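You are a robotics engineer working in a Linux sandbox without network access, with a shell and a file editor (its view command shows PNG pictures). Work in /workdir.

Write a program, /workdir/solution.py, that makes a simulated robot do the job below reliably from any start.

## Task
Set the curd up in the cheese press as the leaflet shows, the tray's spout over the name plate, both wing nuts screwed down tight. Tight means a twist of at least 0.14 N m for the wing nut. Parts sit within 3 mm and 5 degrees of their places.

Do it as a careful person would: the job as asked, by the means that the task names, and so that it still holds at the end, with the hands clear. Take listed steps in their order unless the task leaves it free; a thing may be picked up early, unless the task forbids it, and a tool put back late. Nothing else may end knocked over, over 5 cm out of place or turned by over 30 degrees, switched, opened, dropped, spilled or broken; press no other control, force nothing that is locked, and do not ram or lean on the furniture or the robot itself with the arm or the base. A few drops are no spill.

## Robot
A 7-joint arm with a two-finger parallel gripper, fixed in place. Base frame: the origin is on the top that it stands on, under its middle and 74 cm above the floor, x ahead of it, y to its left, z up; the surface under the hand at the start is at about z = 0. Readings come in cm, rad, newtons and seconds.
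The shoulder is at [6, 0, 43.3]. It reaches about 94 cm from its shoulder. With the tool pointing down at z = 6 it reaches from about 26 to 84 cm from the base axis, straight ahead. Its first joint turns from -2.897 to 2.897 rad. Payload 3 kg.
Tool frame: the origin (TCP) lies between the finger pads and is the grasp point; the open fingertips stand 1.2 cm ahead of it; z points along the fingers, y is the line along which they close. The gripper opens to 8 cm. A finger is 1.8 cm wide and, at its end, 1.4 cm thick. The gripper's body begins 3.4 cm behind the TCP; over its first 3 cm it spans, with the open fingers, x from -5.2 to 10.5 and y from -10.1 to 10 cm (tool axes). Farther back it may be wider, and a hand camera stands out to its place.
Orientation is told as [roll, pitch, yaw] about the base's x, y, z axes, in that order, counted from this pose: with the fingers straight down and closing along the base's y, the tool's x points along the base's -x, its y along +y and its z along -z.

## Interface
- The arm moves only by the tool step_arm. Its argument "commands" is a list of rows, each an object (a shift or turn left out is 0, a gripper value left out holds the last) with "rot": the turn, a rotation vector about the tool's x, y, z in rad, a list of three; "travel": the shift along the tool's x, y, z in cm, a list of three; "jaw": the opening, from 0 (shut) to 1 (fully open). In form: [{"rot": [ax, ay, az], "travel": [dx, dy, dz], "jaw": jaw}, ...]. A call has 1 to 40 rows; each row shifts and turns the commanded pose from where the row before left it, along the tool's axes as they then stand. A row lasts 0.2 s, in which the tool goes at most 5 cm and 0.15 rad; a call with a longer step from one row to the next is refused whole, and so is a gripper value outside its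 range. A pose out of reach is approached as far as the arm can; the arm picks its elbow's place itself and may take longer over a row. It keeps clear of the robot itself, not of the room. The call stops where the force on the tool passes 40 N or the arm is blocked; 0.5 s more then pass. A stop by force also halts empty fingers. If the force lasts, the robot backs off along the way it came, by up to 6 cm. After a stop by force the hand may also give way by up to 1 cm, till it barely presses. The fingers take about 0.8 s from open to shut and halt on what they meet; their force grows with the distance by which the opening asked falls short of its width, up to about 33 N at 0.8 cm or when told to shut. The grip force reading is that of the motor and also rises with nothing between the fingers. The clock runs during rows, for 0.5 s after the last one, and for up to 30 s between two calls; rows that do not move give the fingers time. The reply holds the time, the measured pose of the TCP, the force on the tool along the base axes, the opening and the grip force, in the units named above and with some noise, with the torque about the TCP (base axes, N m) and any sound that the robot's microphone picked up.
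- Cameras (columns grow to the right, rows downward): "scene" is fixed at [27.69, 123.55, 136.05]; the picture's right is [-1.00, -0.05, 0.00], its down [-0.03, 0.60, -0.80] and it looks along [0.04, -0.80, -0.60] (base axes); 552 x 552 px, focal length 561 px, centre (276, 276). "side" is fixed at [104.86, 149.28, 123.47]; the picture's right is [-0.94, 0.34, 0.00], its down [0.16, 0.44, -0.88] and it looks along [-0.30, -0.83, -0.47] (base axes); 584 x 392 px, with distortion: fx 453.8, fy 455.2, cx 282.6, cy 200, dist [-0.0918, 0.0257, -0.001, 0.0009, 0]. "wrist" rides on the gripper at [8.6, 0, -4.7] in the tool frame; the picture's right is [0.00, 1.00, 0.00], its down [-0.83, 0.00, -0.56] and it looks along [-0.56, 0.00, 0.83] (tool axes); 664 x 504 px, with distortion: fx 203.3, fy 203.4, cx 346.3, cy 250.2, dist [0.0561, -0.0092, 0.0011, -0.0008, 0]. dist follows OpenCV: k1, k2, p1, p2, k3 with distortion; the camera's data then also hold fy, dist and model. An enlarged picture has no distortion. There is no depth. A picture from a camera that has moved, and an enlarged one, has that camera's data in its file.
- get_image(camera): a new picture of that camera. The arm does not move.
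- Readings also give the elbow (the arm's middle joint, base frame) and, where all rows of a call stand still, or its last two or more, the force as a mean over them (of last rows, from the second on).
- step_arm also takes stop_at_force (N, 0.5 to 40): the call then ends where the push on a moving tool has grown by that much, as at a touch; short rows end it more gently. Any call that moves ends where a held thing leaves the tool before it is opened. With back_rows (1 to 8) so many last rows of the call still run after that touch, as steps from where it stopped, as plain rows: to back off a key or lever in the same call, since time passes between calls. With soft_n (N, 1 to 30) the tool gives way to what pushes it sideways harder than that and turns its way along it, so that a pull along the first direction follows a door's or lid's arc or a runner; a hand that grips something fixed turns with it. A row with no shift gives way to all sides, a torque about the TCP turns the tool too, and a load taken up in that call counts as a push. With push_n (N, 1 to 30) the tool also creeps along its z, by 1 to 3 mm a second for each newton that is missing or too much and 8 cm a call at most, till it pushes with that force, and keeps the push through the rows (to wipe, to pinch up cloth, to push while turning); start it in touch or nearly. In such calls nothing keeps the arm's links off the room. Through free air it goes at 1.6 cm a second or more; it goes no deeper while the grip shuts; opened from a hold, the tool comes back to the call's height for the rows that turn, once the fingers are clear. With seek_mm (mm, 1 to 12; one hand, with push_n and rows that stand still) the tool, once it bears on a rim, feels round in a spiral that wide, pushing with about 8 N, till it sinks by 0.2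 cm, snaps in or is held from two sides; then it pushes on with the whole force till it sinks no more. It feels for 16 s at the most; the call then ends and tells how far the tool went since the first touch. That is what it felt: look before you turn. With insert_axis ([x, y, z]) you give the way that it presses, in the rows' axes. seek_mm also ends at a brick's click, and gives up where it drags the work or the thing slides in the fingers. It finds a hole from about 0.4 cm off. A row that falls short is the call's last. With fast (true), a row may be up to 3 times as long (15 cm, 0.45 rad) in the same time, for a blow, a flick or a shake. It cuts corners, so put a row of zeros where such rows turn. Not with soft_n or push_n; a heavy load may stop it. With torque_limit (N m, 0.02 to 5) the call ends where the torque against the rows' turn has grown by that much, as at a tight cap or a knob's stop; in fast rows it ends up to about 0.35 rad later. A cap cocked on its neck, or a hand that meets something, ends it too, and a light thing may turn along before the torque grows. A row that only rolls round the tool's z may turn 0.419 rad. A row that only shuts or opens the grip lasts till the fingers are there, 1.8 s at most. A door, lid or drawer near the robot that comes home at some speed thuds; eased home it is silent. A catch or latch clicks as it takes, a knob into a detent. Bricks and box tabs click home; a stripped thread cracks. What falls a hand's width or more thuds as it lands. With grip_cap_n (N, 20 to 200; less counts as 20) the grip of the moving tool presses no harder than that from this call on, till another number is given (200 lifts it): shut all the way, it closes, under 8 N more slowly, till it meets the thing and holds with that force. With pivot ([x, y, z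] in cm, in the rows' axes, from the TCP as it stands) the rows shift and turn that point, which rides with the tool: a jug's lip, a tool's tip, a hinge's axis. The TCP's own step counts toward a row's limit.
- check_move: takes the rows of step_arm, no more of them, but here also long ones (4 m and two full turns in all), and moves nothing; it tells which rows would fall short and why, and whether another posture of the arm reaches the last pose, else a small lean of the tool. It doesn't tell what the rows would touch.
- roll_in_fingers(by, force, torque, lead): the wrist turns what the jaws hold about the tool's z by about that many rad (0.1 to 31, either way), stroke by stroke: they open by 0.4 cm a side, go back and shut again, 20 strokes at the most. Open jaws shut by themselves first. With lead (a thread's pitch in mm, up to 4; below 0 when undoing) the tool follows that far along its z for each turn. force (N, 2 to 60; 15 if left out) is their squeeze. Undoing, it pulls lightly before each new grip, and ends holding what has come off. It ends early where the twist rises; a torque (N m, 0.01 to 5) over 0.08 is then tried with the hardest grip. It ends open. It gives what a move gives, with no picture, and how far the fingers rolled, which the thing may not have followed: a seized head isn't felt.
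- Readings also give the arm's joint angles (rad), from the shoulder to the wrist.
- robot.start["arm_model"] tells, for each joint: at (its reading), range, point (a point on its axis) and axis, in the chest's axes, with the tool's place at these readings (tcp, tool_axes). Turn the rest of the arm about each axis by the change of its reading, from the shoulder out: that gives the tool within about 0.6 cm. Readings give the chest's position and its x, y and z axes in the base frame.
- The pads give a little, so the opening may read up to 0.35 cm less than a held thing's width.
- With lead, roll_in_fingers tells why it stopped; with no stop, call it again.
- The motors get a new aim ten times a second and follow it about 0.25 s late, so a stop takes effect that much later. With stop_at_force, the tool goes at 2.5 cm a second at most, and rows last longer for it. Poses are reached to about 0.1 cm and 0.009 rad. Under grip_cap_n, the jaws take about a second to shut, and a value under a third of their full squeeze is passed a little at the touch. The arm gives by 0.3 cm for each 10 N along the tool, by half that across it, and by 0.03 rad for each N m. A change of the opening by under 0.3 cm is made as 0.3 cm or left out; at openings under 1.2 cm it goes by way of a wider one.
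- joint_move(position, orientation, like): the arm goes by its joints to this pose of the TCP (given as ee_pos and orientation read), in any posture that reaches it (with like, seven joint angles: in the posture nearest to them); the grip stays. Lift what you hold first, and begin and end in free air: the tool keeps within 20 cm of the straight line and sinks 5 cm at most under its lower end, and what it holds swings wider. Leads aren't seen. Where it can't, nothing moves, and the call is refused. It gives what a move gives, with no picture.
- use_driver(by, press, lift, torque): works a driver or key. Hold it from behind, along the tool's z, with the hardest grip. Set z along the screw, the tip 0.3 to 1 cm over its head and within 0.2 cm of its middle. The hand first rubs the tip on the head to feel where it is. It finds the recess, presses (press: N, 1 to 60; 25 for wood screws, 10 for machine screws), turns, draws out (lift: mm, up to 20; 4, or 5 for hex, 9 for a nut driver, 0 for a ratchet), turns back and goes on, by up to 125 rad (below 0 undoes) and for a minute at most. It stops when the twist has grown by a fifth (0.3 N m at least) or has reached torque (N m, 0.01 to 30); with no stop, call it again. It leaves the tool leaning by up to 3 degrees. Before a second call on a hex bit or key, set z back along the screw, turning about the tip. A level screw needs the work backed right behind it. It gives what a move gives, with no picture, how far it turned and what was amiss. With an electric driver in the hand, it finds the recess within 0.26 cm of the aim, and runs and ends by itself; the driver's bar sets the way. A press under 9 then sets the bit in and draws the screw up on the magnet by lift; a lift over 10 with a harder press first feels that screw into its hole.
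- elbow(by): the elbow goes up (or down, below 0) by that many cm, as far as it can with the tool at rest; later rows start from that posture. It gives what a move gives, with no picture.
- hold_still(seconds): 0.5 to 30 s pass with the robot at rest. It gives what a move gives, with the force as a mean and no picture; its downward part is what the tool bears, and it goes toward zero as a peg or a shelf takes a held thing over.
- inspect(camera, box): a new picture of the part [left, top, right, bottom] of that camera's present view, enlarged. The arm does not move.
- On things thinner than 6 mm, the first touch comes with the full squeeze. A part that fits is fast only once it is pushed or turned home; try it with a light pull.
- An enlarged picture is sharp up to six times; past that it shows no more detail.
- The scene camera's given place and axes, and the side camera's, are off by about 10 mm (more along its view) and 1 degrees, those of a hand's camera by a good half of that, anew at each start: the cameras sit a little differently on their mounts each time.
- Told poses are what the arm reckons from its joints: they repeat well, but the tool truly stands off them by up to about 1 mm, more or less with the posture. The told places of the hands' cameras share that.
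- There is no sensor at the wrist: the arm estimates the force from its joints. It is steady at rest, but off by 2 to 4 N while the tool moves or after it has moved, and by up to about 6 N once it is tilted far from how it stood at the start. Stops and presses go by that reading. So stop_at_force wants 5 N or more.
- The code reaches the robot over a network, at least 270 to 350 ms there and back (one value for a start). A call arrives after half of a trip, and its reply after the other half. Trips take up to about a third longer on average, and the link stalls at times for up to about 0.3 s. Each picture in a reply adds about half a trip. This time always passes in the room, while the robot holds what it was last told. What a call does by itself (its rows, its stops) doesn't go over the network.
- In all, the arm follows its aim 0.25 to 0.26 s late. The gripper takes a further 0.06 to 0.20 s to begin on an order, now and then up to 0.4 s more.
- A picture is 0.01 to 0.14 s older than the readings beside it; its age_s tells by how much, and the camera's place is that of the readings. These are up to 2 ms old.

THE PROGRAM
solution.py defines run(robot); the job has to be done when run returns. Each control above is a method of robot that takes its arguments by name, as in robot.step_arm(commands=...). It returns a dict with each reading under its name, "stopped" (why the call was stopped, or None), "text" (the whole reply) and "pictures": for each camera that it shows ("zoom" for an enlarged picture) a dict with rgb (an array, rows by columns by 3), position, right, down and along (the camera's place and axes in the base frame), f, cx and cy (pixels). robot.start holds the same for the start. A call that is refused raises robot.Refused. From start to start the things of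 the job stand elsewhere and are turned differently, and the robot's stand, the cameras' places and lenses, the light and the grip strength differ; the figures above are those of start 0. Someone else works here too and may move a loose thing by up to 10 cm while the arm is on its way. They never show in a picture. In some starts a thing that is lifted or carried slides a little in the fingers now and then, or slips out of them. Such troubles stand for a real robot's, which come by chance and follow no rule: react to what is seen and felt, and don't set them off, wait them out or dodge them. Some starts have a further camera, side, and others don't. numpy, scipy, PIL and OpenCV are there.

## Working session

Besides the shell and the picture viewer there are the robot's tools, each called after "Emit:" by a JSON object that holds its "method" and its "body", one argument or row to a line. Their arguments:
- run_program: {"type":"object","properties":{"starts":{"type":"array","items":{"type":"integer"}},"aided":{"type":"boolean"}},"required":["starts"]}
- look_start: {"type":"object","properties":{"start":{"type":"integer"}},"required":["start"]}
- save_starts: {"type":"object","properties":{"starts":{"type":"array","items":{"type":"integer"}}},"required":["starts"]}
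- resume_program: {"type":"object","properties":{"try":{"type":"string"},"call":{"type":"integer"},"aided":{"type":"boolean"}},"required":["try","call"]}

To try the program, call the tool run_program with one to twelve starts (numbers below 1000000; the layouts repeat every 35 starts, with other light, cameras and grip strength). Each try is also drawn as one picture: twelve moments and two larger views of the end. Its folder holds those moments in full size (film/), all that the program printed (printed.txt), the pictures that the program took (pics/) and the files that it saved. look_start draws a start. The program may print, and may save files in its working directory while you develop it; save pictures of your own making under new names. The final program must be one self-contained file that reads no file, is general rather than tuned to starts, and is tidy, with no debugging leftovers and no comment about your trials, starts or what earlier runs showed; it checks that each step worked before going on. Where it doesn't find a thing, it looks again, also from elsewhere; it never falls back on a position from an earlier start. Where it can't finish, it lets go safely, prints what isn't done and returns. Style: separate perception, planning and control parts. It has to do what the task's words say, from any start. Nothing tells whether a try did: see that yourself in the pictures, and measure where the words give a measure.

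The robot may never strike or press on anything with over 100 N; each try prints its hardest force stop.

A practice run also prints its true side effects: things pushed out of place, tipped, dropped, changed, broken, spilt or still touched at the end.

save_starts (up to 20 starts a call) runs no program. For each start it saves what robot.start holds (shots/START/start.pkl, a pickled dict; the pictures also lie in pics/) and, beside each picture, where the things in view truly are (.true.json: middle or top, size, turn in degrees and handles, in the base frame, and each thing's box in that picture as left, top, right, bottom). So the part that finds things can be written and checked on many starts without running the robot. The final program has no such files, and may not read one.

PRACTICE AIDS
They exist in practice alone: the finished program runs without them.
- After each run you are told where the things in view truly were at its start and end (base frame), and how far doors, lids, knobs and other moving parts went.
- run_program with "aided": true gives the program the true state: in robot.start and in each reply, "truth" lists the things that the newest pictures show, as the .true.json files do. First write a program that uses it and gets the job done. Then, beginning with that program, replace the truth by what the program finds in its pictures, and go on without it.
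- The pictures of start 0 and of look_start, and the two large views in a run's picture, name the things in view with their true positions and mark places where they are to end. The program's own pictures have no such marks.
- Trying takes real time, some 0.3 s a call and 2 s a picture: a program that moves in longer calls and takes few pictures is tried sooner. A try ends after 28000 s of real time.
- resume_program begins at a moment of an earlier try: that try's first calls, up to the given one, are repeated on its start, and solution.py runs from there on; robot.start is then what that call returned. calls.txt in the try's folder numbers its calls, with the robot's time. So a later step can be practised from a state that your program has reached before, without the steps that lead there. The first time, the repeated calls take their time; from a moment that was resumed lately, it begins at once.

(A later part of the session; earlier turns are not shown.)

View /tmp/a.png

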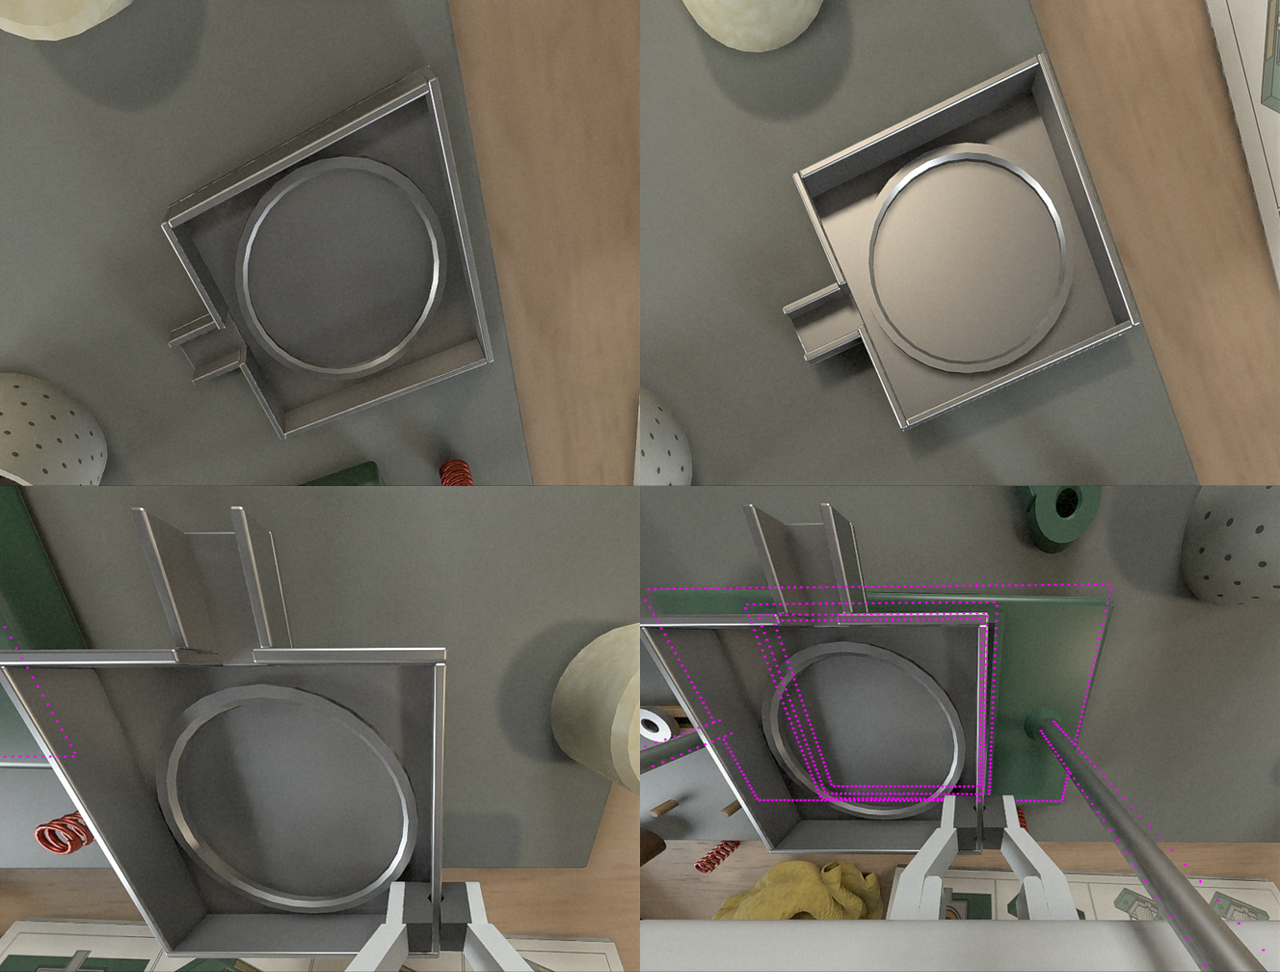

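```bash
cd /workdir && ls && wc -l src/* && cat build.py
```

```text
__pycache__
ba.py
build.py
cal1.pkl
cal1.py
cal2.py
cal3.pkl
cal3.py
col.pkl
dev.py
devhooks.py
dl.py
dv.py
e1.py
e2.py
e3.py
e4.py
ed.py
gt.py
kin_test.py
lg.sh
meas1.py
meas2.py
meas3.py
meas4.py
meas5.py
mock.py
mont.py
mounts.pkl
pics
runs
shots
show.py
solution.py
src
start0
summ.py
t1.py
t10.py
t11.py
t12.py
t13.py
t14.py
t15.py
t16.py
t17.py
t18.py
t19.py
t2.py
t3.py
t4.py
t5.py
t6.py
t7.py
t8.py
t9.py
tri_f.py
truth.py
worlds.pkl
x_a.py
x_c.py
x_curd.py
x_e.py
x_r.py
x_screw.py
xl.py
xl2.py
xl3.py
   370 src/a_geometry.py
   161 src/b_shapes.py
   188 src/b_z_kinds.py
   209 src/c_view.py
   429 src/d_search.py
   149 src/e_arm.py
   442 src/f_plan.py
   336 src/g_control.py
   265 src/h_job.py
   101 src/h_screw.py
   141 src/i_run.py
  2791 total
import sys,glob
s=''.join(open(f).read() for f in sorted(glob.glob('/workdir/src/[a-z]_*.py')))
a=sys.argv[1:]
if a[:1]!=['final']:
    s+=open('/workdir/devhooks.py').read()+f"RESUME = {('/workdir/'+a[0]) if a and a[0]!='-' else None!r}\n"
    if len(a)>1: s+=open(a[1]).read()
compile(s,'solution.py','exec'); open('/workdir/solution.py','w').write(s); print(s.count('\n'),'lines')
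```

```bash
cd /workdir && cat src/g_control.py src/h_job.py
```

```text
# ======================================================================================
# Control: moving the arm and taking pictures
# ======================================================================================

CREEP, GENTLE = 0.14, 0.45
MAX_ROWS, SHORT_SWEEP, LONG_SWEEP = 40, 0.2, 1.2
NO_WAY = "no way was found"


class Setback(Exception):
    """Something went otherwise than planned, and the step has to be begun anew."""


class GiveUp(Exception):
    """The job cannot be finished."""


class Arm:
    def __init__(self, robot):
        self.robot = robot
        self.lens = robot.start["pictures"]["wrist"]
        self.mount = CAMERA_IN_TOOL
        self._read(robot.start)

    def _read(self, reply):
        lean = Rotation.from_euler("xyz", reply["orientation"]).as_matrix()
        self.tool = Pose(reply["ee_pos"], lean @ FINGERS_DOWN)
        self.width, self.joints = reply["width"], np.array(reply["joint angles"])
        self.force, self.torque = np.array(reply["contact_force"]), np.array(reply["ft_torque"])
        self.grip_force = reply["gripper_force"]
        return reply.get("stopped")

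    def rows(self, poses, step=4.5):
        rows, here = [], self.tool
        for pose in poses:
            for there in straight(here, pose, step, 0.14):
                rows.append({"rot": rotvec(here.R.T @ there.R).tolist(),
                             "travel": here.local(there.p).tolist()})
                here = there
        return rows

    def send(self, rows, **options):
        """Runs the rows; tells why the arm stopped, if it did."""
        for batch in np.array_split(rows, -(-len(rows) // MAX_ROWS)):
            stopped = self._read(self.robot.step_arm(commands=list(batch), **options))
            if stopped:
                return stopped
        return None

    def false_alarm(self, stopped):
        return bool(stopped) and "left the tool" in stopped and self.grips_something()

    def follow(self, poses, step=4.5, **options):
        """Moves through the poses, and goes on after a false alarm about the grip."""
        stopped = self.send(self.rows(poses, step), **options)
        if self.false_alarm(stopped):
            rest = poses[int(np.argmin([self.miss(pose) for pose in poses])):]
            stopped = self.send(self.rows(rest, step), **options)
        return stopped

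    def sweep_to(self, pose, joints):
        """Goes to a pose and posture by the joints; tells why the arm stopped, if it did."""
        lean = Rotation.from_matrix(pose.R @ FINGERS_DOWN).as_euler("xyz")
        aim = {"position": pose.p.tolist(), "orientation": lean.tolist(), "like": joints.tolist()}
        try:
            stopped = self._read(self.robot.joint_move(**aim))
            if self.false_alarm(stopped):
                stopped = self._read(self.robot.joint_move(**aim))
        except self.robot.Refused:
            stopped = NO_WAY
        return stopped

    def grips_something(self, least_width=0.0):
        """Whether the jaws bear on a thing, at once or after a pause."""
        for pause in (1.5, 0):
            if self.width > max(0.08, least_width) and self.grip_force > 0.7:
                return True
            if pause:
                self.wait(pause)
        return False

    def miss(self, pose):
        return pose.apart_from(self.tool)

    def settle(self, pose, within=0.045):
        for _ in range(4):
            if self.miss(pose) < within:
                break
            if self.follow([pose], 2.0):
                raise Setback("the hand met something")

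    def feel(self, pose, step, force):
        """Moves straight to a pose; tells whether a touch ended the move."""
        return self.follow([pose], step, stop_at_force=force)

    def roll(self, by, pace, jaws=None, **options):
        """Rolls about the tool's z by so many rad a row, first setting the jaws if told to."""
        count = int(np.ceil(abs(by) / pace))
        first = [] if jaws is None else [{"jaw": jaws / FULL_OPENING}]
        return self.send(first + [{"rot": [0, 0, by / max(count, 1)]}] * count + [{}], **options)

    def reaches(self, poses):
        reply = self.robot.check_move(commands=self.rows(poses, 12.0)[:MAX_ROWS])
        return "fall short" not in reply["text"]

    def wait(self, seconds):
        self._read(self.robot.hold_still(seconds=seconds))

    def set_jaws(self, *widths):
        """Takes the jaws through some widths, and on to the last if a stop halts them."""
        rows = [{"jaw": float(np.clip(width / FULL_OPENING, 0, 1))} for width in widths] + [{}]
        if self.send(rows):
            self.send(rows[-2:])

    def seek_down(self):
        """Pressing lightly downward, feels round in a small spiral till the hand sinks."""
        self.send([{}, {}], push_n=5, seek_mm=3, insert_axis=(-self.tool.R[2]).tolist())

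    def view(self, points=None, most=6.0):
        """A picture of the hand's camera, enlarged to the points if there are any."""
        if points is None:
            picture = self.robot.get_image(camera="wrist")["pictures"]["wrist"]
        else:
            whole = View(self.lens, np.zeros(3), self.width)
            whole.eye = self.tool @ self.mount
            pixels = whole.project(points).clip(0, whole.size)
            low, high = pixels.min(0), pixels.max(0)
            size = whole.size / np.clip(min(whole.size / np.maximum(high - low, 1)), 1, most)
            corner = np.clip((low + high - size) / 2, 0, whole.size - size)
            frame = [float(v) for v in (*corner, *(corner + size))]
            picture = self.robot.inspect(camera="wrist", box=frame)["pictures"]["zoom"]
        return View(picture, self.tool.p, self.width, self.mount)


def around(place, radius):
    return place + radius * np.vstack([np.eye(3), -np.eye(3)])


def padded(body, margin):
    """The body's corners, moved out from its middle by a margin."""
    return body.corners + margin * unit(body.corners - body.middle)


class Rover:
    """Takes the hand about the scene, clear of what is known to stand there, and looks."""

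    def __init__(self, robot):
        self.arm, self.kinematics = Arm(robot), Kinematics(robot.start)
        self.scene = self.planner = self.held = None
        self.grip_width, self.setbacks = 0.0, 0
        self.grey = np.zeros(3)

    def travel(self, target, then=None):
        """Goes to a target; if it can't, that is ruled out, with the pose meant to follow it."""
        arm = self.arm
        if target is None:
            raise Setback("no free pose was found for the hand")
        goal = target, self.kinematics.posture_for(target, then)
        for _ in range(3):
            route = self.planner.route((arm.tool, arm.joints), goal, arm.width, self.held)
            if all(map(self.take_posture, route)) and arm.miss(target) < 0.5:
                return
        self.planner.unreached += [target, then or target]
        raise Setback("the arm fell short of a pose")

    def take_posture(self, goal, start=None):
        """Turns the joints evenly to a posture; tells whether they got there.

        A sweep that is long or is refused is halved, and a short one that is refused goes by rows.
        """
        arm = self.arm
        start = arm.joints if start is None else start
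        turns, pose = np.abs(goal - start), self.kinematics.tool_at(goal)
        if turns.max() < 0.012:
            return True
        stopped = NO_WAY if turns[:-1].max() > LONG_SWEEP else arm.sweep_to(pose, goal)
        if stopped is NO_WAY and turns.max() > SHORT_SWEEP:
            middle = (start + goal) / 2
            return self.take_posture(middle, start) and self.take_posture(goal, middle)
        if stopped is NO_WAY:
            stopped = arm.follow([pose], 3.0)
        self.check_hold()
        if stopped:
            raise Setback("the hand was stopped on its way")
        return arm.miss(pose) < 1.0

    def still_holds(self):
        if self.held and not self.arm.grips_something(0.6 * self.grip_width):
            self.held = None
        return self.held is not None

    def check_hold(self):
        if self.held and not self.still_holds():
            raise Setback("the part has slipped from the fingers")

    def look(self, points=None, most=6.0):
        view = self.arm.view(points, most)
        if self.scene:
            screens = self.scene.screens + self.scene.loose
            if self.held:
                screens.append(self.held.placed(view.tool @ self.held.pose))
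            view.balance(self.scene.board, screens, self.grey)
            self.grey = view.grey
        return view

    def look_from(self, points, distance, frame=None, **wishes):
        """Goes to a viewpoint for the points and takes a picture of them, or of a frame."""
        self.travel(self.planner.viewpoint(points, distance, self.arm.tool, **wishes))
        return self.look(points if frame is None else frame)

    def look_from_two_sides(self, points, distance, frame, slant):
        first = self.look_from(points, distance, frame, slant=slant)
        sight = unit(points.mean(0) - first.eye.p)
        return [first, self.look_from(points, distance, frame, slant=slant, earlier=[sight])]

    def overview(self, azimuth):
        radial = turn(Z * azimuth)[:, 0]
        pose = Pose(np.r_[self.kinematics.shoulder[:2], 48] + 43 * radial,
                    tool_axes(azimuth, 15 * DEG))
        if self.scene:
            self.travel(pose)
        else:
            self.take_posture(self.kinematics.posture_for(pose))
        return self.look()

    def calibrate(self):
        """(support, pose) of the camera on the hand: from a wide picture, then from close-ups."""
        arm = self.arm
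        arm.set_jaws(FULL_OPENING)
        arm.mount = CAMERA_IN_TOOL
        arm.mount = camera_mount([self.look(arm.tool([(0, -8, 0), (0, 8, 0)]), 1.3)] * 2, 1.5)[1]
        fingers = [Body(open_fingers_shape([side]), arm.tool) for side in SIDES]
        return camera_mount([self.look(padded(finger, 0.8), 5.5) for finger in fingers], 0.4)

    def find_press(self):
        """Looks round for the press, and sets the scene up by it."""
        ahead, mount = self.kinematics.azimuth(self.arm.tool.p), (0.0, None)
        for tries, aside in enumerate((0, 35, -35, 70, -70, 15, -15)):
            overview = self.overview(np.clip(ahead + aside * DEG, -2.2, 2.2))
            if mount[0] < 0.8:
                mount = best([mount, self.calibrate()])
            self.arm.mount = mount[1] or CAMERA_IN_TOOL
            overview.eye = overview.tool @ self.arm.mount
            score, press = best(press_near(overview, place) for place in press_candidates(overview))
            if press:
                score, press = press_near(self.look(padded(press, 5)), press.pose.p)
            if score > SURE and mount[0] > 0.8 - 0.07 * tries:
                break
        else:
            raise GiveUp("the press was not found")
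        if press.pose.local(np.zeros(3))[1] > 0:
            press = press.turned(turn(Z * np.pi))
        self.set_scene(press, overview)
        self.check_name_plate(overview)
        return overview

    def set_scene(self, press, overview):
        self.scene = Scene(press)
        self.planner = Planner(self.kinematics, self.scene)
        overview.balance(self.scene.board, self.scene.screens, self.grey)
        self.grey = overview.grey
        self.scene.note_surroundings(overview, [])

    def check_name_plate(self, overview):
        """Makes sure of the side on which the name plate is, and turns the scene if need be."""
        press, yellow = self.scene.press, np.zeros(2)
        for side, slant in itertools.product(SIDES, (0.5,)):
            sight = unit(press.pose.R @ (0, -side * np.tan(slant), -1))
            view = self.look_from(press.pose([(x, 0, z) for x in (-12, 12) for z in (2, 18)]), 30,
                                  padded(press, 3), slant=slant, towards=sight)
            score, press = refit(press, [view], (0.6, 0.25), slack(1, 0.05, 0.1, 3))
            yellow = np.maximum(yellow, name_plate_sides(press, view))
            if abs(yellow[0] - yellow[1]) > 0.08:
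                break
        if yellow[1] > yellow[0]:
            self.set_scene(press.turned(turn(Z * np.pi)), overview)
        else:
            self.scene.press = press

    def measure_press(self):
        """Fixes the press's pose from two sides; seeks it afresh if it has been moved."""
        scene = self.scene
        press = scene.press
        for least in (1.2 * SURE, 0.9 * SURE):
            points = press.pose([(x, y, 5) for x in (-8, 8) for y in (-6, 6)])
            views = self.look_from_two_sides(points, 27, padded(press, 2.5), 0.35)
            score, press = press_again(press, views, scene.stack)
            if score > least:
                scene.press = press
                return scene.update()
            view = self.look_from(points, 40, padded(press, 12))
            score, found = best(press_near(view, place) for place in press_candidates(view))
            if score > 0.7 * SURE:
                askew = found.pose.R[:, 0] @ press.pose.R[:, 0] < 0
                press = found.turned(turn(Z * np.pi * askew))
        raise Setback("the press is not where it was")

    def survey(self, overview=None, spread=1.0, slant=0.0):
        """Pictures the board and the table round it tile by tile, and notes what lies there."""
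        scene, views = self.scene, []
        for x, y in ((-26, -14), (-26, 10), (0, 10), (26, 10), (26, -14), (0, -14)):
            centre = np.array([x * spread, y * spread, 1])
            inner, frame = (scene.board.pose([centre + (a * wide, b * 0.88 * wide, 0)
                                              for a in SIDES for b in SIDES])
                            for wide in (8, 17 * spread))
            try:
                views.append(self.look_from(inner, 38, frame, slant=slant))
            except Setback as setback:
                print("A tile was left out:", setback)
        if overview:
            scene.note_surroundings(overview, views)
        scene.note_loose_parts(views)

    def examine(self, rough):
        """A close look from two sides at a part noted earlier: (the part, the views)."""
        scene, kind = self.scene, rough.kind
        screens = scene.screens + scene.others(rough)
        part, views, sights = rough, [], []
        for _ in range(3):
            views.append(self.look_from(
                around(part.middle + 0.3 * Z, min(0.5 * kind.shape.reach, 0.6 * kind.shape.middle[2])),
                15 + 1.3 * kind.shape.reach, padded(part, 2.0), slant=0.45, earlier=sights))
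            sights.append(unit(part.middle - views[-1].eye.p))
            score, found = locate(kind, part.middle, views[-2:], scene.ground, screens, len(views) > 1)
            if score < 0.5 * SURE:
                break
            part = found
            if len(views) > 1 and all(likeness(part, [view], screens, give=0.15) > 0.9 * SURE
                                      for view in views[-2:]):
                scene.loose = scene.others(rough) + [part]
                return part, views[-2:]
        scene.false_leads.append(rough)
        scene.loose = scene.others(rough)
        raise Setback(f"the {kind.name} is not where it was noted")


# ======================================================================================
# Control: handling the parts
# ======================================================================================

HOVER_GAP = 2.2
SOFT_SQUEEZE = 0.55
NUDGES = [(0, 0), (0, 0), (0.17, 0), (-0.17, 0), (0, 0.17), (0, -0.17), (0.33, 0), (-0.33, 0)]


class Handler(Rover):
    def hover_over(self, part, tool, opening):
        """The pose from which the fingers go straight to a grip, with their tips over the part."""
        out = self.planner.way_out(tool)
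        depth = (part.corners @ out).max() - (tool(finger_points(opening)) @ out).min()
        return self.kinematics.within_span(tool.shifted(out * max(depth + 2, 4)), 0, FULL_STRETCH)

    def pick_up(self, kind, pick, views):
        """Takes a part as planned; tells False if a last look showed it lying otherwise."""
        arm, scene, grip = self.arm, self.scene, pick.grip
        part = Part(kind, pick.part)
        others = scene.others(part)
        hover = self.hover_over(part, pick.tool, grip.opening)
        arm.set_jaws(grip.opening)
        self.travel(hover, pick.tool)
        if not arm.reaches([pick.tool]):
            self.planner.unreached.append(pick.tool)
            return False
        view, screens = self.look(padded(part, 1.5)), scene.screens + others
        seen = sharpened(part, [view, *views], scene.ground, screens, 0.25)[1]
        seen = fit(seen, [view], narrowing(0.2), slack(0.2, 0.01, 0.1, 1), screens)
        if (likeness(seen, [view], screens, 0.4) < 0.6 * SURE
                and support(seen, [view], screens, 0.4) < 1.3 * SURE):
            self.planner.unreached.append(pick.tool)
            raise Setback(f"the {part.kind.name} has gone from under the hand")
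        shift = (seen.pose @ grip.tool).twist_from(pick.tool)
        if abs(shift[2]) > 0.25 or np.linalg.norm(shift[:2]) > 0.5 or angle(seen.pose.axis,
                                                                            part.pose.axis) > 0.14:
            scene.loose = others + [seen]
            views.append(view)
            return False
        shift *= (1, 1, 0, 0, 0, 1)
        tool, hover = pick.tool.nudged(shift), hover.nudged(shift)
        arm.settle(hover, 0.1)
        out = unit(hover.p - tool.p)
        touched = arm.feel(tool.shifted(0.6 * out), GENTLE, 7) or arm.feel(tool, CREEP, 6)
        if touched and (arm.tool.p - tool.p) @ out > 0.3:
            arm.follow([hover], 1.0)
            self.planner.unreached.append(pick.tool)
            raise Setback(f"the fingers met something on their way to the {part.kind.name}")
        if not self.close_on(kind, grip.width):
            arm.set_jaws(grip.opening)
            arm.follow([hover], 1.0)
            raise Setback(f"the fingers did not close on the {kind.name} as they should")
        scene.loose, self.held = others, part.placed(grip.tool.inv())
        if kind.soft and abs(grip.tool.R[1, 1]) > 0.9:
            self.held.shape = Squashed(kind.shape, (arm.width + 0.05) / grip.width)
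        if arm.feel(tool.shifted(out), GENTLE, 15) or arm.follow([hover], 1.2):
            self.let_go(grip)
            raise Setback(f"the {kind.name} was not lifted")
        self.look_in_hand()
        return True

    def close_on(self, kind, width):
        """Shuts the fingers on a part; tells whether they hold what they should.

        A soft part gets a single order, as the jaws begin each order with a hard push.
        """
        arm = self.arm
        if kind.soft:
            arm.send([{"jaw": (width - SOFT_SQUEEZE) / FULL_OPENING}, {}, {}, {}])
        else:
            arm.set_jaws(0.0)
        self.grip_width = arm.width
        return arm.grips_something() if kind.soft else -0.45 < arm.width - width < 0.35

    def look_in_hand(self, beside=np.zeros((0, 3))):
        """Notes how the held part sits between the pads now, and gives the view."""
        self.check_hold()
        expected = self.held.placed(self.arm.tool @ self.held.pose)
        view = self.look(np.vstack([padded(expected, 1.0), beside]))
        score, part = in_hand(expected.placed(view.tool @ self.held.pose), view)
        if score > 0.3:
            self.held = part.placed(view.tool.inv() @ part.pose)
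        return view

    @property
    def grip(self):
        squash = SOFT_SQUEEZE * self.held.kind.soft
        return Grip(self.held.pose.inv(), self.arm.width + squash, 0.0, True)

    def let_go(self, grip):
        """Opens the fingers and draws them away; gives the part as it was when let go."""
        arm = self.arm
        part = self.held.placed(arm.tool @ self.held.pose)
        arm.set_jaws(grip.release)
        self.held = None
        arm.follow([self.hover_over(part, arm.tool, grip.release)], 1.2)
        return part

    def put_aside(self, upright, avoided=()):
        """Sets the held part down on a free spot of the board."""
        arm, grip = self.arm, self.grip
        part = self.held.placed(arm.tool @ self.held.pose)
        put = self.planner.laying_down(part, grip, upright, avoided)
        self.travel(put.tool and put.tool.shifted(3 * Z), put.tool)
        self.look_in_hand()
        lowest = (put.tool @ self.held.pose)(part.shape.corners)[:, 2].min()
        tool = put.tool.shifted(Z * max(BOARD_TOP + 0.06 - lowest, -0.1))
        arm.feel(tool.shifted(0.7 * Z), GENTLE, 6) or arm.feel(tool, CREEP, 6)
        part = self.let_go(grip)
        self.scene.loose.append(part)
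        return part

    def guide_for(self, step):
        """The body by which a step's part is lined up, and how far a fit may move it."""
        scene = self.scene
        top = scene.press.pose @ Pose([step.side * POST_X, 0, POST_TOP])
        if step.side or step.kind is CROSSBAR_KIND:
            return Body(POST_TIP if step.side else POST_PAIR, top), slack(0.2, 0.015, 0.1, 0.15)
        below = {FOLLOWER_KIND: MOULD_KIND, BLOCK_KIND: FOLLOWER_KIND}.get(step.kind)
        if below:
            return next(p for p in scene.stack if p.kind is below), slack(0.2, 0.03, 0.3, 1)
        return scene.press, slack(0.1, 0.02, 0.05, 0.4)

    def sight_seat(self, step):
        """With the part in hand over its seat, measures both; gives the seat's pose."""
        guide, leeway = self.guide_for(step)
        seat = seat_of(step, self.scene.press)
        view = self.look_in_hand(padded(guide, 0.7) if guide.shape is not POST_TIP
                                 else around(guide.pose.p - 0.7 * Z, 1.3))
        screens = [self.held.placed(view.tool @ self.held.pose)] + [
            body for body in self.scene.stack if body.shape is not guide.shape]
        shifts = [0 * X] + [0.2 * R[0] for R in yaws(6)] * (guide.shape in (POST_TIP, POST_PAIR))
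        score, seen = best(refit(guide.placed(guide.pose.shifted(shift)), [view], (0.4, 0.15),
                                 leeway, screens, 0.15) for shift in shifts)
        if score < max(0.2, 0.45 - 0.08 * self.setbacks):
            raise Setback("the seat is not seen where it was")
        if guide.shape is PRESS:
            self.scene.press = seen
        place = seen.pose.p
        if isinstance(guide, Part):
            # This guide has play itself: the aim leans toward the bed's middle and draws it there.
            place = place + np.clip((seat.p - place) / 2, -0.08, 0.08)
        return Pose(np.r_[place[:2], seat.p[2]],
                    seen.pose.R if guide.shape in (PRESS, POST_PAIR) else seat.R)

    def squared_to(self, seat):
        """The tool's pose that has the held part upright on a seat, turned as little as may be."""
        kind, R = self.held.kind, self.arm.tool.R @ self.held.pose.R
        if kind in (TRAY_KIND, CROSSBAR_KIND):
            R = max(seat.R @ yaws(kind.turns), key=lambda other: np.sum(other * R))
        return Pose(seat.p, swing(R[:, 2], Z) @ R) @ self.held.pose.inv()

    def insert(self, step):
        """Brings the held part down its guide onto its seat, and lets it go."""
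        for _ in range(3):
            put = self.planner.insertion(step, self.grip)
            if not put.tool:
                break
            if self.seat_from(step, put):
                return self.let_go(self.grip)
            self.planner.unreached.append(put.tool)
        raise Setback(f"the {step.kind.name} does not go onto its seat")

    def seat_from(self, step, put):
        """Tries to seat the held part with the hand as planned; tells whether it sits."""
        arm, kind = self.arm, step.kind
        entry, drop = kind.entry - kind.seat, put.part.p[2] - seat_of(step, self.scene.press).p[2]
        to_lookout = Z * (entry + HOVER_GAP)
        if kind is CROSSBAR_KIND:
            to_lookout = to_lookout - 5.0 * self.scene.press.pose.R[:, 1]
        self.travel(put.tool.shifted(to_lookout - drop * Z), put.tool)
        for tries, nudge in enumerate(NUDGES):
            tool = self.squared_to(self.sight_seat(step))
            if arm.miss(tool.shifted(to_lookout)) > 0.35:
                arm.settle(tool.shifted(to_lookout), 0.1)
                tool = self.squared_to(self.sight_seat(step))
            across = unit(tool.R[:, 1] * (1, 1, 0))
            aim = tool.shifted(nudge[0] * np.cross(Z, across) + nudge[1] * across)
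            arm.settle(aim.shifted(Z * to_lookout[2]), 0.5)
            if self.lower(aim, entry, drop) and (kind is not NUT_KIND or self.start_thread()):
                return True
            height = arm.tool.p[2] - tool.p[2]
            arm.follow([arm.tool.shifted(Z * (to_lookout[2] - height))], 1.0)
            arm.settle(tool.shifted(to_lookout), 0.3)
            if tries and height > entry + 0.8:
                break
        return False

    def lower(self, tool, entry, drop):
        """Lowers the hand to drop over a pose, past a guide's entry; tells if it got there."""
        arm, kind = self.arm, self.held.kind
        enough = drop + kind.proud

        def height():
            return arm.tool.p[2] - tool.p[2]

        def sink(goal, step, force):
            """A touch that comes twice at one height is real, and the way past it is felt for."""
            while height() > enough or goal < drop:
                before = height()
                if before < goal or not arm.feel(arm.tool.shifted((goal - before) * Z), step, force):
                    break
                if height() < enough or not self.still_holds():
                    return False
                if height() > before - 0.08:
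                    if height() > kind.seeks_below:
                        return False
                    arm.seek_down()
                    if height() > before - 0.25 or height() < enough:
                        return False
            return True

        def level():
            """A crossbar that rests on a post swings between the pads, with no force to tell."""
            if kind is CROSSBAR_KIND:
                self.look_in_hand()
            return kind is not CROSSBAR_KIND or angle(arm.tool.R @ self.held.pose.axis, Z) < 2 * DEG

        if not arm.feel(tool.shifted((entry + 0.6) * Z), GENTLE, 6):
            arm.settle(tool.shifted((entry + 0.6) * Z))
            if entry - drop < 1.3 or (sink(entry - 0.6, CREEP, 6) and level()
                                      and sink(drop + 0.6, GENTLE, 8)):
                sink(drop - 0.08, CREEP, 6)
        self.check_hold()
        return height() < enough

    def start_thread(self):
        """Turns the held nut on the post's tip, and tells whether a light pull finds it fast."""
        arm, nut = self.arm, self.arm.tool(self.held.pose.p)
        arm.follow([turned_about(nut, arm.tool, -by) for by in np.linspace(0, STARTING_TURN, 15)[1:]],
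                   push_n=5, torque_limit=0.7)
        fast = arm.feel(arm.tool.shifted(0.6 * Z), CREEP, 7)
        return bool(fast) and self.still_holds()

    def look_at_seat(self, step, rotation):
        """(likeness, part, views) for what shows on a step's seat, from two sides."""
        scene, kind = self.scene, step.kind
        ideal = Part(kind, Pose(seat_of(step, scene.press).p, swing(rotation[:, 2], Z) @ rotation))
        views = self.look_from_two_sides(around(ideal.middle + kind.shape.middle[2] * Z, 0.4),
                                         12 + 1.2 * kind.shape.reach, padded(ideal, 1.2), 0.5)
        starts = [ideal.placed(ideal.pose.shifted(rise * Z)) for rise in (0, 0.3, 1.2)]
        if kind is NUT_KIND:
            starts = [ideal.placed(ideal.pose.shifted(rise * Z)).turned(R)
                      for rise in (0, -0.5) for R in yaws(8, np.pi)]
        _, seen = best(refit(start, views, (0.5, 0.25, 0.12), slack(0.3, 0.2, 3, 8), scene.screens, 0.2)
                       for start in starts)
        if kind is TRAY_KIND:
            seen = by_its_spout(seen, views, scene.screens)[1]
        return likeness(seen, views, scene.screens, 0.2, give=0.1), seen, views

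    def check_seat(self, step, rotation, least=0.25):
        """Notes the part that shows on a seat as seated, or as loose; gives it and the views."""
        score, part, views = self.look_at_seat(step, rotation)
        if score < least:
            raise Setback(f"no {step.kind.name} is seen on its seat")
        if not sits_in_place(step, part, self.scene.press):
            self.measure_press()
        if sits_in_place(step, part, self.scene.press):
            self.scene.note_seated(step, part)
        else:
            self.scene.loose = self.scene.others(part) + [part]
        return part, views
```

```bash
cd /workdir && cat src/h_screw.py src/i_run.py src/e_arm.py
```

```text
# ======================================================================================
# Control: screwing the wing nuts down
# ======================================================================================

STROKE, WING_LAG = 210 * DEG, 40 * DEG
ROUND_HUB, CLEAR_OF_WINGS, OVER_NUT = 1.95, 5.2, 1.85
NEAR_WASHER = WASHER_KIND.seat + 0.5 + 0.27
FAST, SLOW, INCH = 0.41, 0.08, 0.035
# The twist is read to about 0.15 N m, so the aim lies well over the 0.14 N m that is asked.
TIGHT = 0.55
BEARING = 5.0


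class Screwer(Handler):
    """Turns a nut half a turn a stroke: the pads stand loosely round its hub and push its wings."""

    def nut_on(self, step):
        return Part(NUT_KIND, self.scene.press.pose @ self.scene.seated[step])

    def stroke_pose(self, nut, left):
        """The tool on a nut, with so much of the stroke still before it."""
        kinematics = self.kinematics
        yaw = (kinematics.azimuth(nut.pose.p) - (kinematics.low[6] + kinematics.high[6]) / 2
               - STROKE / 2 + left)
        return Pose(nut.pose.p + OVER_NUT * Z, tool_axes(yaw))

    def stroke_left(self, nut):
        left = heading(self.arm.tool.R) - heading(self.stroke_pose(nut, 0).R)
        return (left + 1) % (2 * np.pi) - 1

    def measure_nut(self, step):
        """With the open fingers round a nut, looks at it from both ends of a stroke."""
        arm, nut, views = self.arm, self.nut_on(step), []
        for left in sorted((0.0, STROKE), key=lambda left: abs(left - self.stroke_left(nut))):
            arm.roll(self.stroke_left(nut) - left, FAST, CLEAR_OF_WINGS)
            views.append(self.look(padded(nut, 0.9)))
        score, seen = best(refit(nut.turned(R), views, (0.4,), slack(0.3, 0.3, 0.3, 15), (), 0.4)
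                           for R in yaws(8, np.pi))
        if score < 0.4:
            raise Setback("the wing nut is not seen on its post")
        self.scene.note_seated(step, seen)

    def reach_round_nut(self, step):
        tool = self.stroke_pose(self.nut_on(step), 0.0)
        self.arm.set_jaws(CLEAR_OF_WINGS)
        self.travel(tool.shifted(3 * Z))
        if self.arm.feel(tool, GENTLE, 7):
            raise Setback("the fingers met something beside the wing nut")
        self.measure_nut(step)

    def stroke(self, step, pace):
        """One stroke; tells whether it ended with the nut tight.

        Wings that resist force the pads apart, so the grip force tells a real twist from noise.
        """
        arm, nut = self.arm, self.nut_on(step)
        wings = heading(nut.pose.R) - heading(self.stroke_pose(nut, 0).R)
        to_turn = (wings - WING_LAG - 0.2) % np.pi + 0.2
        left = min(to_turn + WING_LAG, STROKE)
        arm.roll(self.stroke_left(nut) - left, FAST, CLEAR_OF_WINGS)
        arm.settle(self.stroke_pose(nut, left), 0.09)
        idle, jaws, tight = arm.torque[2], ROUND_HUB, False
        for _ in range(20):
            bearing = arm.grip_force > BEARING and jaws is None
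            arm.roll(INCH if bearing else left, pace, jaws, torque_limit=0.3 if pace < FAST else 0.6)
            left, jaws = self.stroke_left(nut), None
            tight = arm.grip_force > 2 * BEARING and arm.torque[2] - idle > TIGHT
            if tight or left < (-0.2 if arm.grip_force > BEARING else 0.05):
                break
        arm.set_jaws(CLEAR_OF_WINGS)
        turned = max(0.0, to_turn - left)
        self.scene.seated[step] = self.scene.press.pose.inv() @ Pose(
            nut.pose.p - Z * turned / (2 * np.pi) * THREAD_PITCH, turn(-Z * turned) @ nut.pose.R)
        return tight

    def leave_nut(self):
        self.arm.set_jaws(CLEAR_OF_WINGS)
        self.arm.follow([self.arm.tool.shifted(4 * Z)], 1.5)

    def run_down(self, step):
        """Spins a nut down till it is about to bear on its washer."""
        self.reach_round_nut(step)
        while self.scene.seated[step].p[2] > NEAR_WASHER:
            before = self.scene.seated[step].p[2]
            for _ in range(5):
                if self.scene.seated[step].p[2] > NEAR_WASHER and self.stroke(step, FAST):
                    return self.leave_nut()
            expected = self.scene.seated[step].p[2]
            self.measure_nut(step)
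            if before - expected > 0.2 > 2 * (before - self.scene.seated[step].p[2]):
                raise Setback("the wing nut does not follow the thread")
        return self.leave_nut()

    def tighten(self, step):
        self.reach_round_nut(step)
        if not any(self.stroke(step, SLOW) for _ in range(12)):
            raise Setback("the wing nut does not come tight")
        self.measure_nut(step)
        self.leave_nut()


# ======================================================================================
# Control: the job
# ======================================================================================

MOST_SETBACKS = 9


class Job(Screwer):
    def __init__(self, robot):
        super().__init__(robot)
        self.tightened = []

    def prepare(self):
        for _ in range(3):
            try:
                self.survey(self.find_press())
                return self.measure_press()
            except Setback as setback:
                print("While looking round:", setback)
        raise GiveUp("the press could not be measured")

    def fetch(self, step):
        """Takes a part for a step from where it lies to its seat, laying it anew if need be."""
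        scene, moves = self.scene, 0
        seat = seat_of(step, scene.press)
        noted = sorted((part for part in scene.loose if part.kind is step.kind),
                       key=lambda part: np.linalg.norm((part.middle - seat.p)[:2]) > 3)
        if not noted:
            raise Setback("none is in sight")
        part, views = self.examine(noted[0])
        if step.kind is not NUT_KIND and sits_in_place(step, part, scene.press):
            return scene.note_seated(step, part)
        for _ in range(8):
            transfer = self.planner.transfer(part, step, moves)
            if not transfer:
                self.planner.unreached.clear()
                self.make_room(part, step)
            elif not self.pick_up(step.kind, transfer.pick, views):
                part = min((p for p in scene.loose if p.kind is step.kind),
                           key=lambda p: np.linalg.norm(p.middle - part.middle))
            elif not transfer.to_seat:
                part, views = self.examine(self.put_aside(transfer.put.part.axis[2] > 0.85))
                moves += 1
            elif step.kind is NUT_KIND:
                return scene.note_seated(step, self.insert(step))
            else:
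                part, views = self.check_seat(step, self.insert(step).pose.R)
                if step in scene.seated:
                    return None
        raise Setback("it was not brought into a good grip")

    def make_room(self, part, step):
        """Moves aside a neighbour that keeps the hand from a part."""
        for rough in self.planner.in_the_way(part, step):
            neighbour, views = self.examine(rough)
            transfer = self.planner.relocation(neighbour, EASY)
            if transfer:
                if self.pick_up(neighbour.kind, transfer.pick, views):
                    self.put_aside(transfer.put.part.axis[2] > 0.85,
                                   [Body(KEPT_FREE, Pose(p.middle * (1, 1, 0)))
                                    for p in (part, neighbour)])
                return
        raise Setback("no way to take it was found")

    def carry_out(self, step, tight=False):
        """Works on a step till it is done, taking stock anew after each setback."""
        self.planner.unreached.clear()
        for self.setbacks in range(MOST_SETBACKS):
            try:
                if self.setbacks:
                    self.recover(step)
                if step not in self.scene.seated:
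                    self.fetch(step)
                if step.kind is NUT_KIND and (self.scene.seated[step].p[2] > NEAR_WASHER):
                    self.run_down(step)
                if tight:
                    self.tighten(step)
                    self.tightened.append(step)
                return
            except Setback as setback:
                print(f"Setback with the {step.kind.name}: {setback}")
        raise GiveUp(f"the {step.kind.name} gave too many setbacks")

    def free_hand(self):
        """Puts down what the hand holds, opens it and lifts it."""
        if self.still_holds():
            self.put_aside(True)
        self.arm.set_jaws(min(max(self.arm.width + 1.0, 3.0), FULL_OPENING))
        self.arm.follow([self.kinematics.within_span(self.arm.tool.shifted(4 * Z), 0, FULL_STRETCH)])

    def recover(self, step):
        """Frees the hand and looks for the step's part: on its seat, then all round."""
        scene, seat = self.scene, seat_of(step, self.scene.press)
        left_there = not self.still_holds() and np.linalg.norm((self.arm.tool.p - seat.p)[:2]) < 10
        self.free_hand()
        scene.seated.pop(step, None)
        scene.update()
        self.measure_press()
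        if left_there or step.kind is NUT_KIND:
            score, part, _ = self.look_at_seat(step, seat.R)
            if score > SURE and sits_in_place(step, part, scene.press):
                return scene.note_seated(step, part)
        if self.setbacks % 3:
            return self.survey(slant=0.4 * (self.setbacks % 2 == 0))
        return self.survey(self.overview(self.kinematics.azimuth(scene.press.pose.p)), spread=1.25)

    def run(self):
        self.prepare()
        for step in LEAFLET_STEPS:
            self.carry_out(step)
        for step in reversed(NUT_STEPS):
            self.carry_out(step, tight=True)

    def left_to_do(self):
        seated = self.scene.seated if self.scene else ()
        return ([f"seat a {step.kind.name}" for step in LEAFLET_STEPS if step not in seated]
                + ["tighten a wing nut" for step in NUT_STEPS if step not in self.tightened])

    def withdraw(self):
        """Lets go safely and takes the hand well clear."""
        arm = self.arm
        try:
            self.free_hand()
        except (Setback, arm.robot.Refused):
            if self.still_holds():
                arm.feel(arm.tool.shifted(-arm.tool.p[2] * Z), GENTLE, 6)
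                self.let_go(self.grip)
        clear = arm.tool.shifted(Z * max(0, 34 - arm.tool.p[2]))
        arm.follow([self.kinematics.within_span(clear, *EASY_SPAN)])


def run(robot):
    job = Job(robot)
    try:
        job.run()
        print("The press is set up, and both wing nuts are tight.")
    except (GiveUp, robot.Refused) as reason:
        print(f"Stopped, as {reason}. Not done: {', '.join(job.left_to_do())}.")
    job.withdraw()


# ======================================================================================
# Planning: what the arm reaches and which way it goes
# ======================================================================================

FLANGE_BACK, WRIST_OFFSET, LINK_RADIUS = 20.7, 8.8, 6.2
EASY_SPAN, FULL_STRETCH = (21.0, 69.0), 71.3
LEVEL = 2.5
SWEEP_STEP = np.array([0.02, 0.02, 0.03, 0.03, 0.06, 0.06, 0.1])


def spin(axes, angles):
    """Rotation matrices about one axis for many angles."""
    k = np.cross(np.eye(3), axes)
    return (np.eye(3) + np.sin(angles)[:, None, None] * k
            + (1 - np.cos(angles))[:, None, None] * (k @ k))


class Kinematics:
    def __init__(self, start):
        model = start["arm_model"]
        chest = Pose(start["chest position"], np.array(start["chest axes"]).T)
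        self.zero = np.array(model["at"])
        self.low, self.high = np.array(model["range"]).T
        self.points = chest(model["point"])
        self.axes = unit(np.array(model["axis"]) @ chest.R.T)
        self.tool = chest @ Pose(model["tcp"], np.array(model["tool_axes"]).T)
        self.shoulder = self.points[0]

    def forward(self, joints):
        """For rows of joint angles: joint points, joint axes, tool places and tool axes."""
        R, t = np.tile(np.eye(3), (len(joints), 1, 1)), np.zeros((len(joints), 3))
        points, axes = [], []
        for i, (point, axis) in enumerate(zip(self.points, self.axes)):
            points.append(R @ point + t)
            axes.append(R @ axis)
            R = R @ spin(axis, joints[:, i] - self.zero[i])
            t = points[-1] - R @ point
        return np.stack(points, 1), np.stack(axes, 1), R @ self.tool.p + t, R @ self.tool.R

    def tool_at(self, joints):
        _, _, places, frames = self.forward(joints[None])
        return Pose(places[0], frames[0])

    def azimuth(self, place):
        return np.arctan2(*(place - self.shoulder)[1::-1])

    def first_guess(self, pose):
        """A posture with the elbow up that faces a pose and has the hand rolled like it."""
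        azimuth = self.azimuth(pose.p)
        relative = turn(-Z * azimuth) @ pose.R @ FINGERS_DOWN
        roll = rotvec(swing(Z, relative[:, 2]).T @ relative)[2]
        return azimuth, 0.3, 0, 2.1, 0, 0.75, 135 * DEG - (roll + 135 * DEG) % (2 * np.pi)

    def wrist_span(self, pose):
        """How far from the shoulder the wrist stands, with the elbow up."""
        flange = pose.p - FLANGE_BACK * pose.axis - self.shoulder
        inward = -unit(np.r_[flange[:2], 0]) - 0.3 * Z * (pose.axis[:2] @ unit(flange[:2]))
        return np.linalg.norm(flange + WRIST_OFFSET * unit(inward - pose.axis * (inward @ pose.axis)))

    def within_span(self, pose, least, most):
        """The pose, moved toward or away from the shoulder till the arm reaches it."""
        outward = unit(np.r_[pose.p[:2] - self.shoulder[:2], 0])
        for _ in range(60):
            span = self.wrist_span(pose)
            if least <= span <= most:
                break
            pose = pose.shifted(outward * (0.4 if span < least else -0.4))
        return pose

    def solve(self, poses, near=None):
        """Joint angles for each pose, and its strain: 0 if easy, infinite out of reach.

        They lie close to the posture near, or else have the elbow as high as the limits allow.
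        """
        places, frames = np.array([p.p for p in poses]), np.array([p.R for p in poses])
        joints = np.array([self.first_guess(p) if near is None else near for p in poses])
        free_steps, stride = (22, 0.4) if near is None else (0, 0.15)
        scale = np.r_[np.ones(3), np.full(3, 25.0)]
        for step in range(30):
            points, axes, tcp, R = self.forward(joints)
            miss = scale * np.c_[places - tcp, rotvec(frames @ R.transpose(0, 2, 1))]
            J = (scale * np.concatenate([np.cross(axes, tcp[:, None] - points), axes], 2))
            inverse = J @ np.linalg.inv(J.transpose(0, 2, 1) @ J + 2.0 * np.eye(6))
            wish = self._crowding(joints) * -1.5
            wish[:, 2] -= 0.3 * joints[:, 2]
            wish *= step < free_steps
            change = wish + np.einsum("nij,nj->ni", inverse, miss - np.einsum("nij,ni->nj", J, wish))
            change /= np.maximum(1, np.abs(change).max(1, keepdims=True) / stride)
            joints = np.clip(joints + change, self.low + 0.03, self.high - 0.03)
        strain = (np.abs(joints[:, 2] * np.sin(joints[:, 1])) + 0.3 * np.abs(joints[:, 2])
                  + 6 * (self._crowding(joints) ** 2).sum(1)
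                  + 12 * np.abs(joints[:, 2]) * np.maximum(0.35 - np.abs(joints[:, 5]), 0)
                  + 3 * np.maximum(joints[:, 3] - 2.8, 0) + 2 * np.maximum(1.0 - joints[:, 3], 0))
        strain[(np.linalg.norm(miss, axis=1) > 0.15) | (joints[:, 3] < 0.68)] = np.inf
        return joints, strain

    def _crowding(self, joints):
        crowding = (np.maximum(joints - (self.high - 0.45), 0)
                    + np.minimum(joints - (self.low + 0.45), 0))
        crowding[:, 3] = 0
        return crowding

    def posture_for(self, pose, then=None):
        """The posture for a pose; if it can be, one from which the arm goes straight on to then."""
        if then:
            joints = self.solve([pose], self.solve([then])[0][0])[0][0]
            if pose.apart_from(self.tool_at(joints)) < 0.15:
                return joints
        return self.solve([pose])[0][0]

    def lifted(self, pose, rises, aside):
        """The pose raised by some amounts, stepping aside at first and as the arm's span asks."""
        span = self.wrist_span(pose)
        limits = min(span - 0.01, EASY_SPAN[0]), max(span + 0.01, EASY_SPAN[1])
        return [self.within_span(pose.shifted(rise * Z + min(rise / LEVEL, 1) * aside), *limits)
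                for rise in rises]

    def link_balls(self, joints):
        """Centres of balls, LINK_RADIUS wide, that cover the forearm and wrist."""
        points, axes, _, _ = self.forward(joints)
        elbow, wrist, side = points[:, 3], points[:, 5], axes[:, 5]
        balls = [wrist + s * (elbow - wrist) + d * side
                 for s in (0, 0.15, 0.3, 0.5, 0.75, 1) for d in (0, 6.5 * (s < 0.6))]
        return np.stack(balls, 1)


def straight(start, end, step=1.0, turn_step=0.1):
    """Poses along the straight way from start (left out) to end."""
    twist = end.twist_from(start)
    count = int(np.ceil(max(np.linalg.norm(twist[:3]) / step,
                            np.linalg.norm(twist[3:]) / turn_step, 1e-6)))
    return [start.nudged(twist * (i + 1) / count) for i in range(count)]


def sweep(start, end):
    """Postures, about 1.5 cm apart at the hand, while the joints turn evenly from start to end."""
    return np.linspace(start, end, 2 + int(np.abs((end - start) / SWEEP_STEP).max()))


def thinned(postures, clear):
    """The postures after the first, less those that a short or a clear sweep can skip."""
    here, *rest = postures
    while rest:
        last = next((k for k in range(len(rest) - 1, 0, -1)
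                     if np.abs(rest[k] - here).max() < 0.2 or clear(here, rest[k])), 0)
        here, *rest = rest[last:]
        yield here
```

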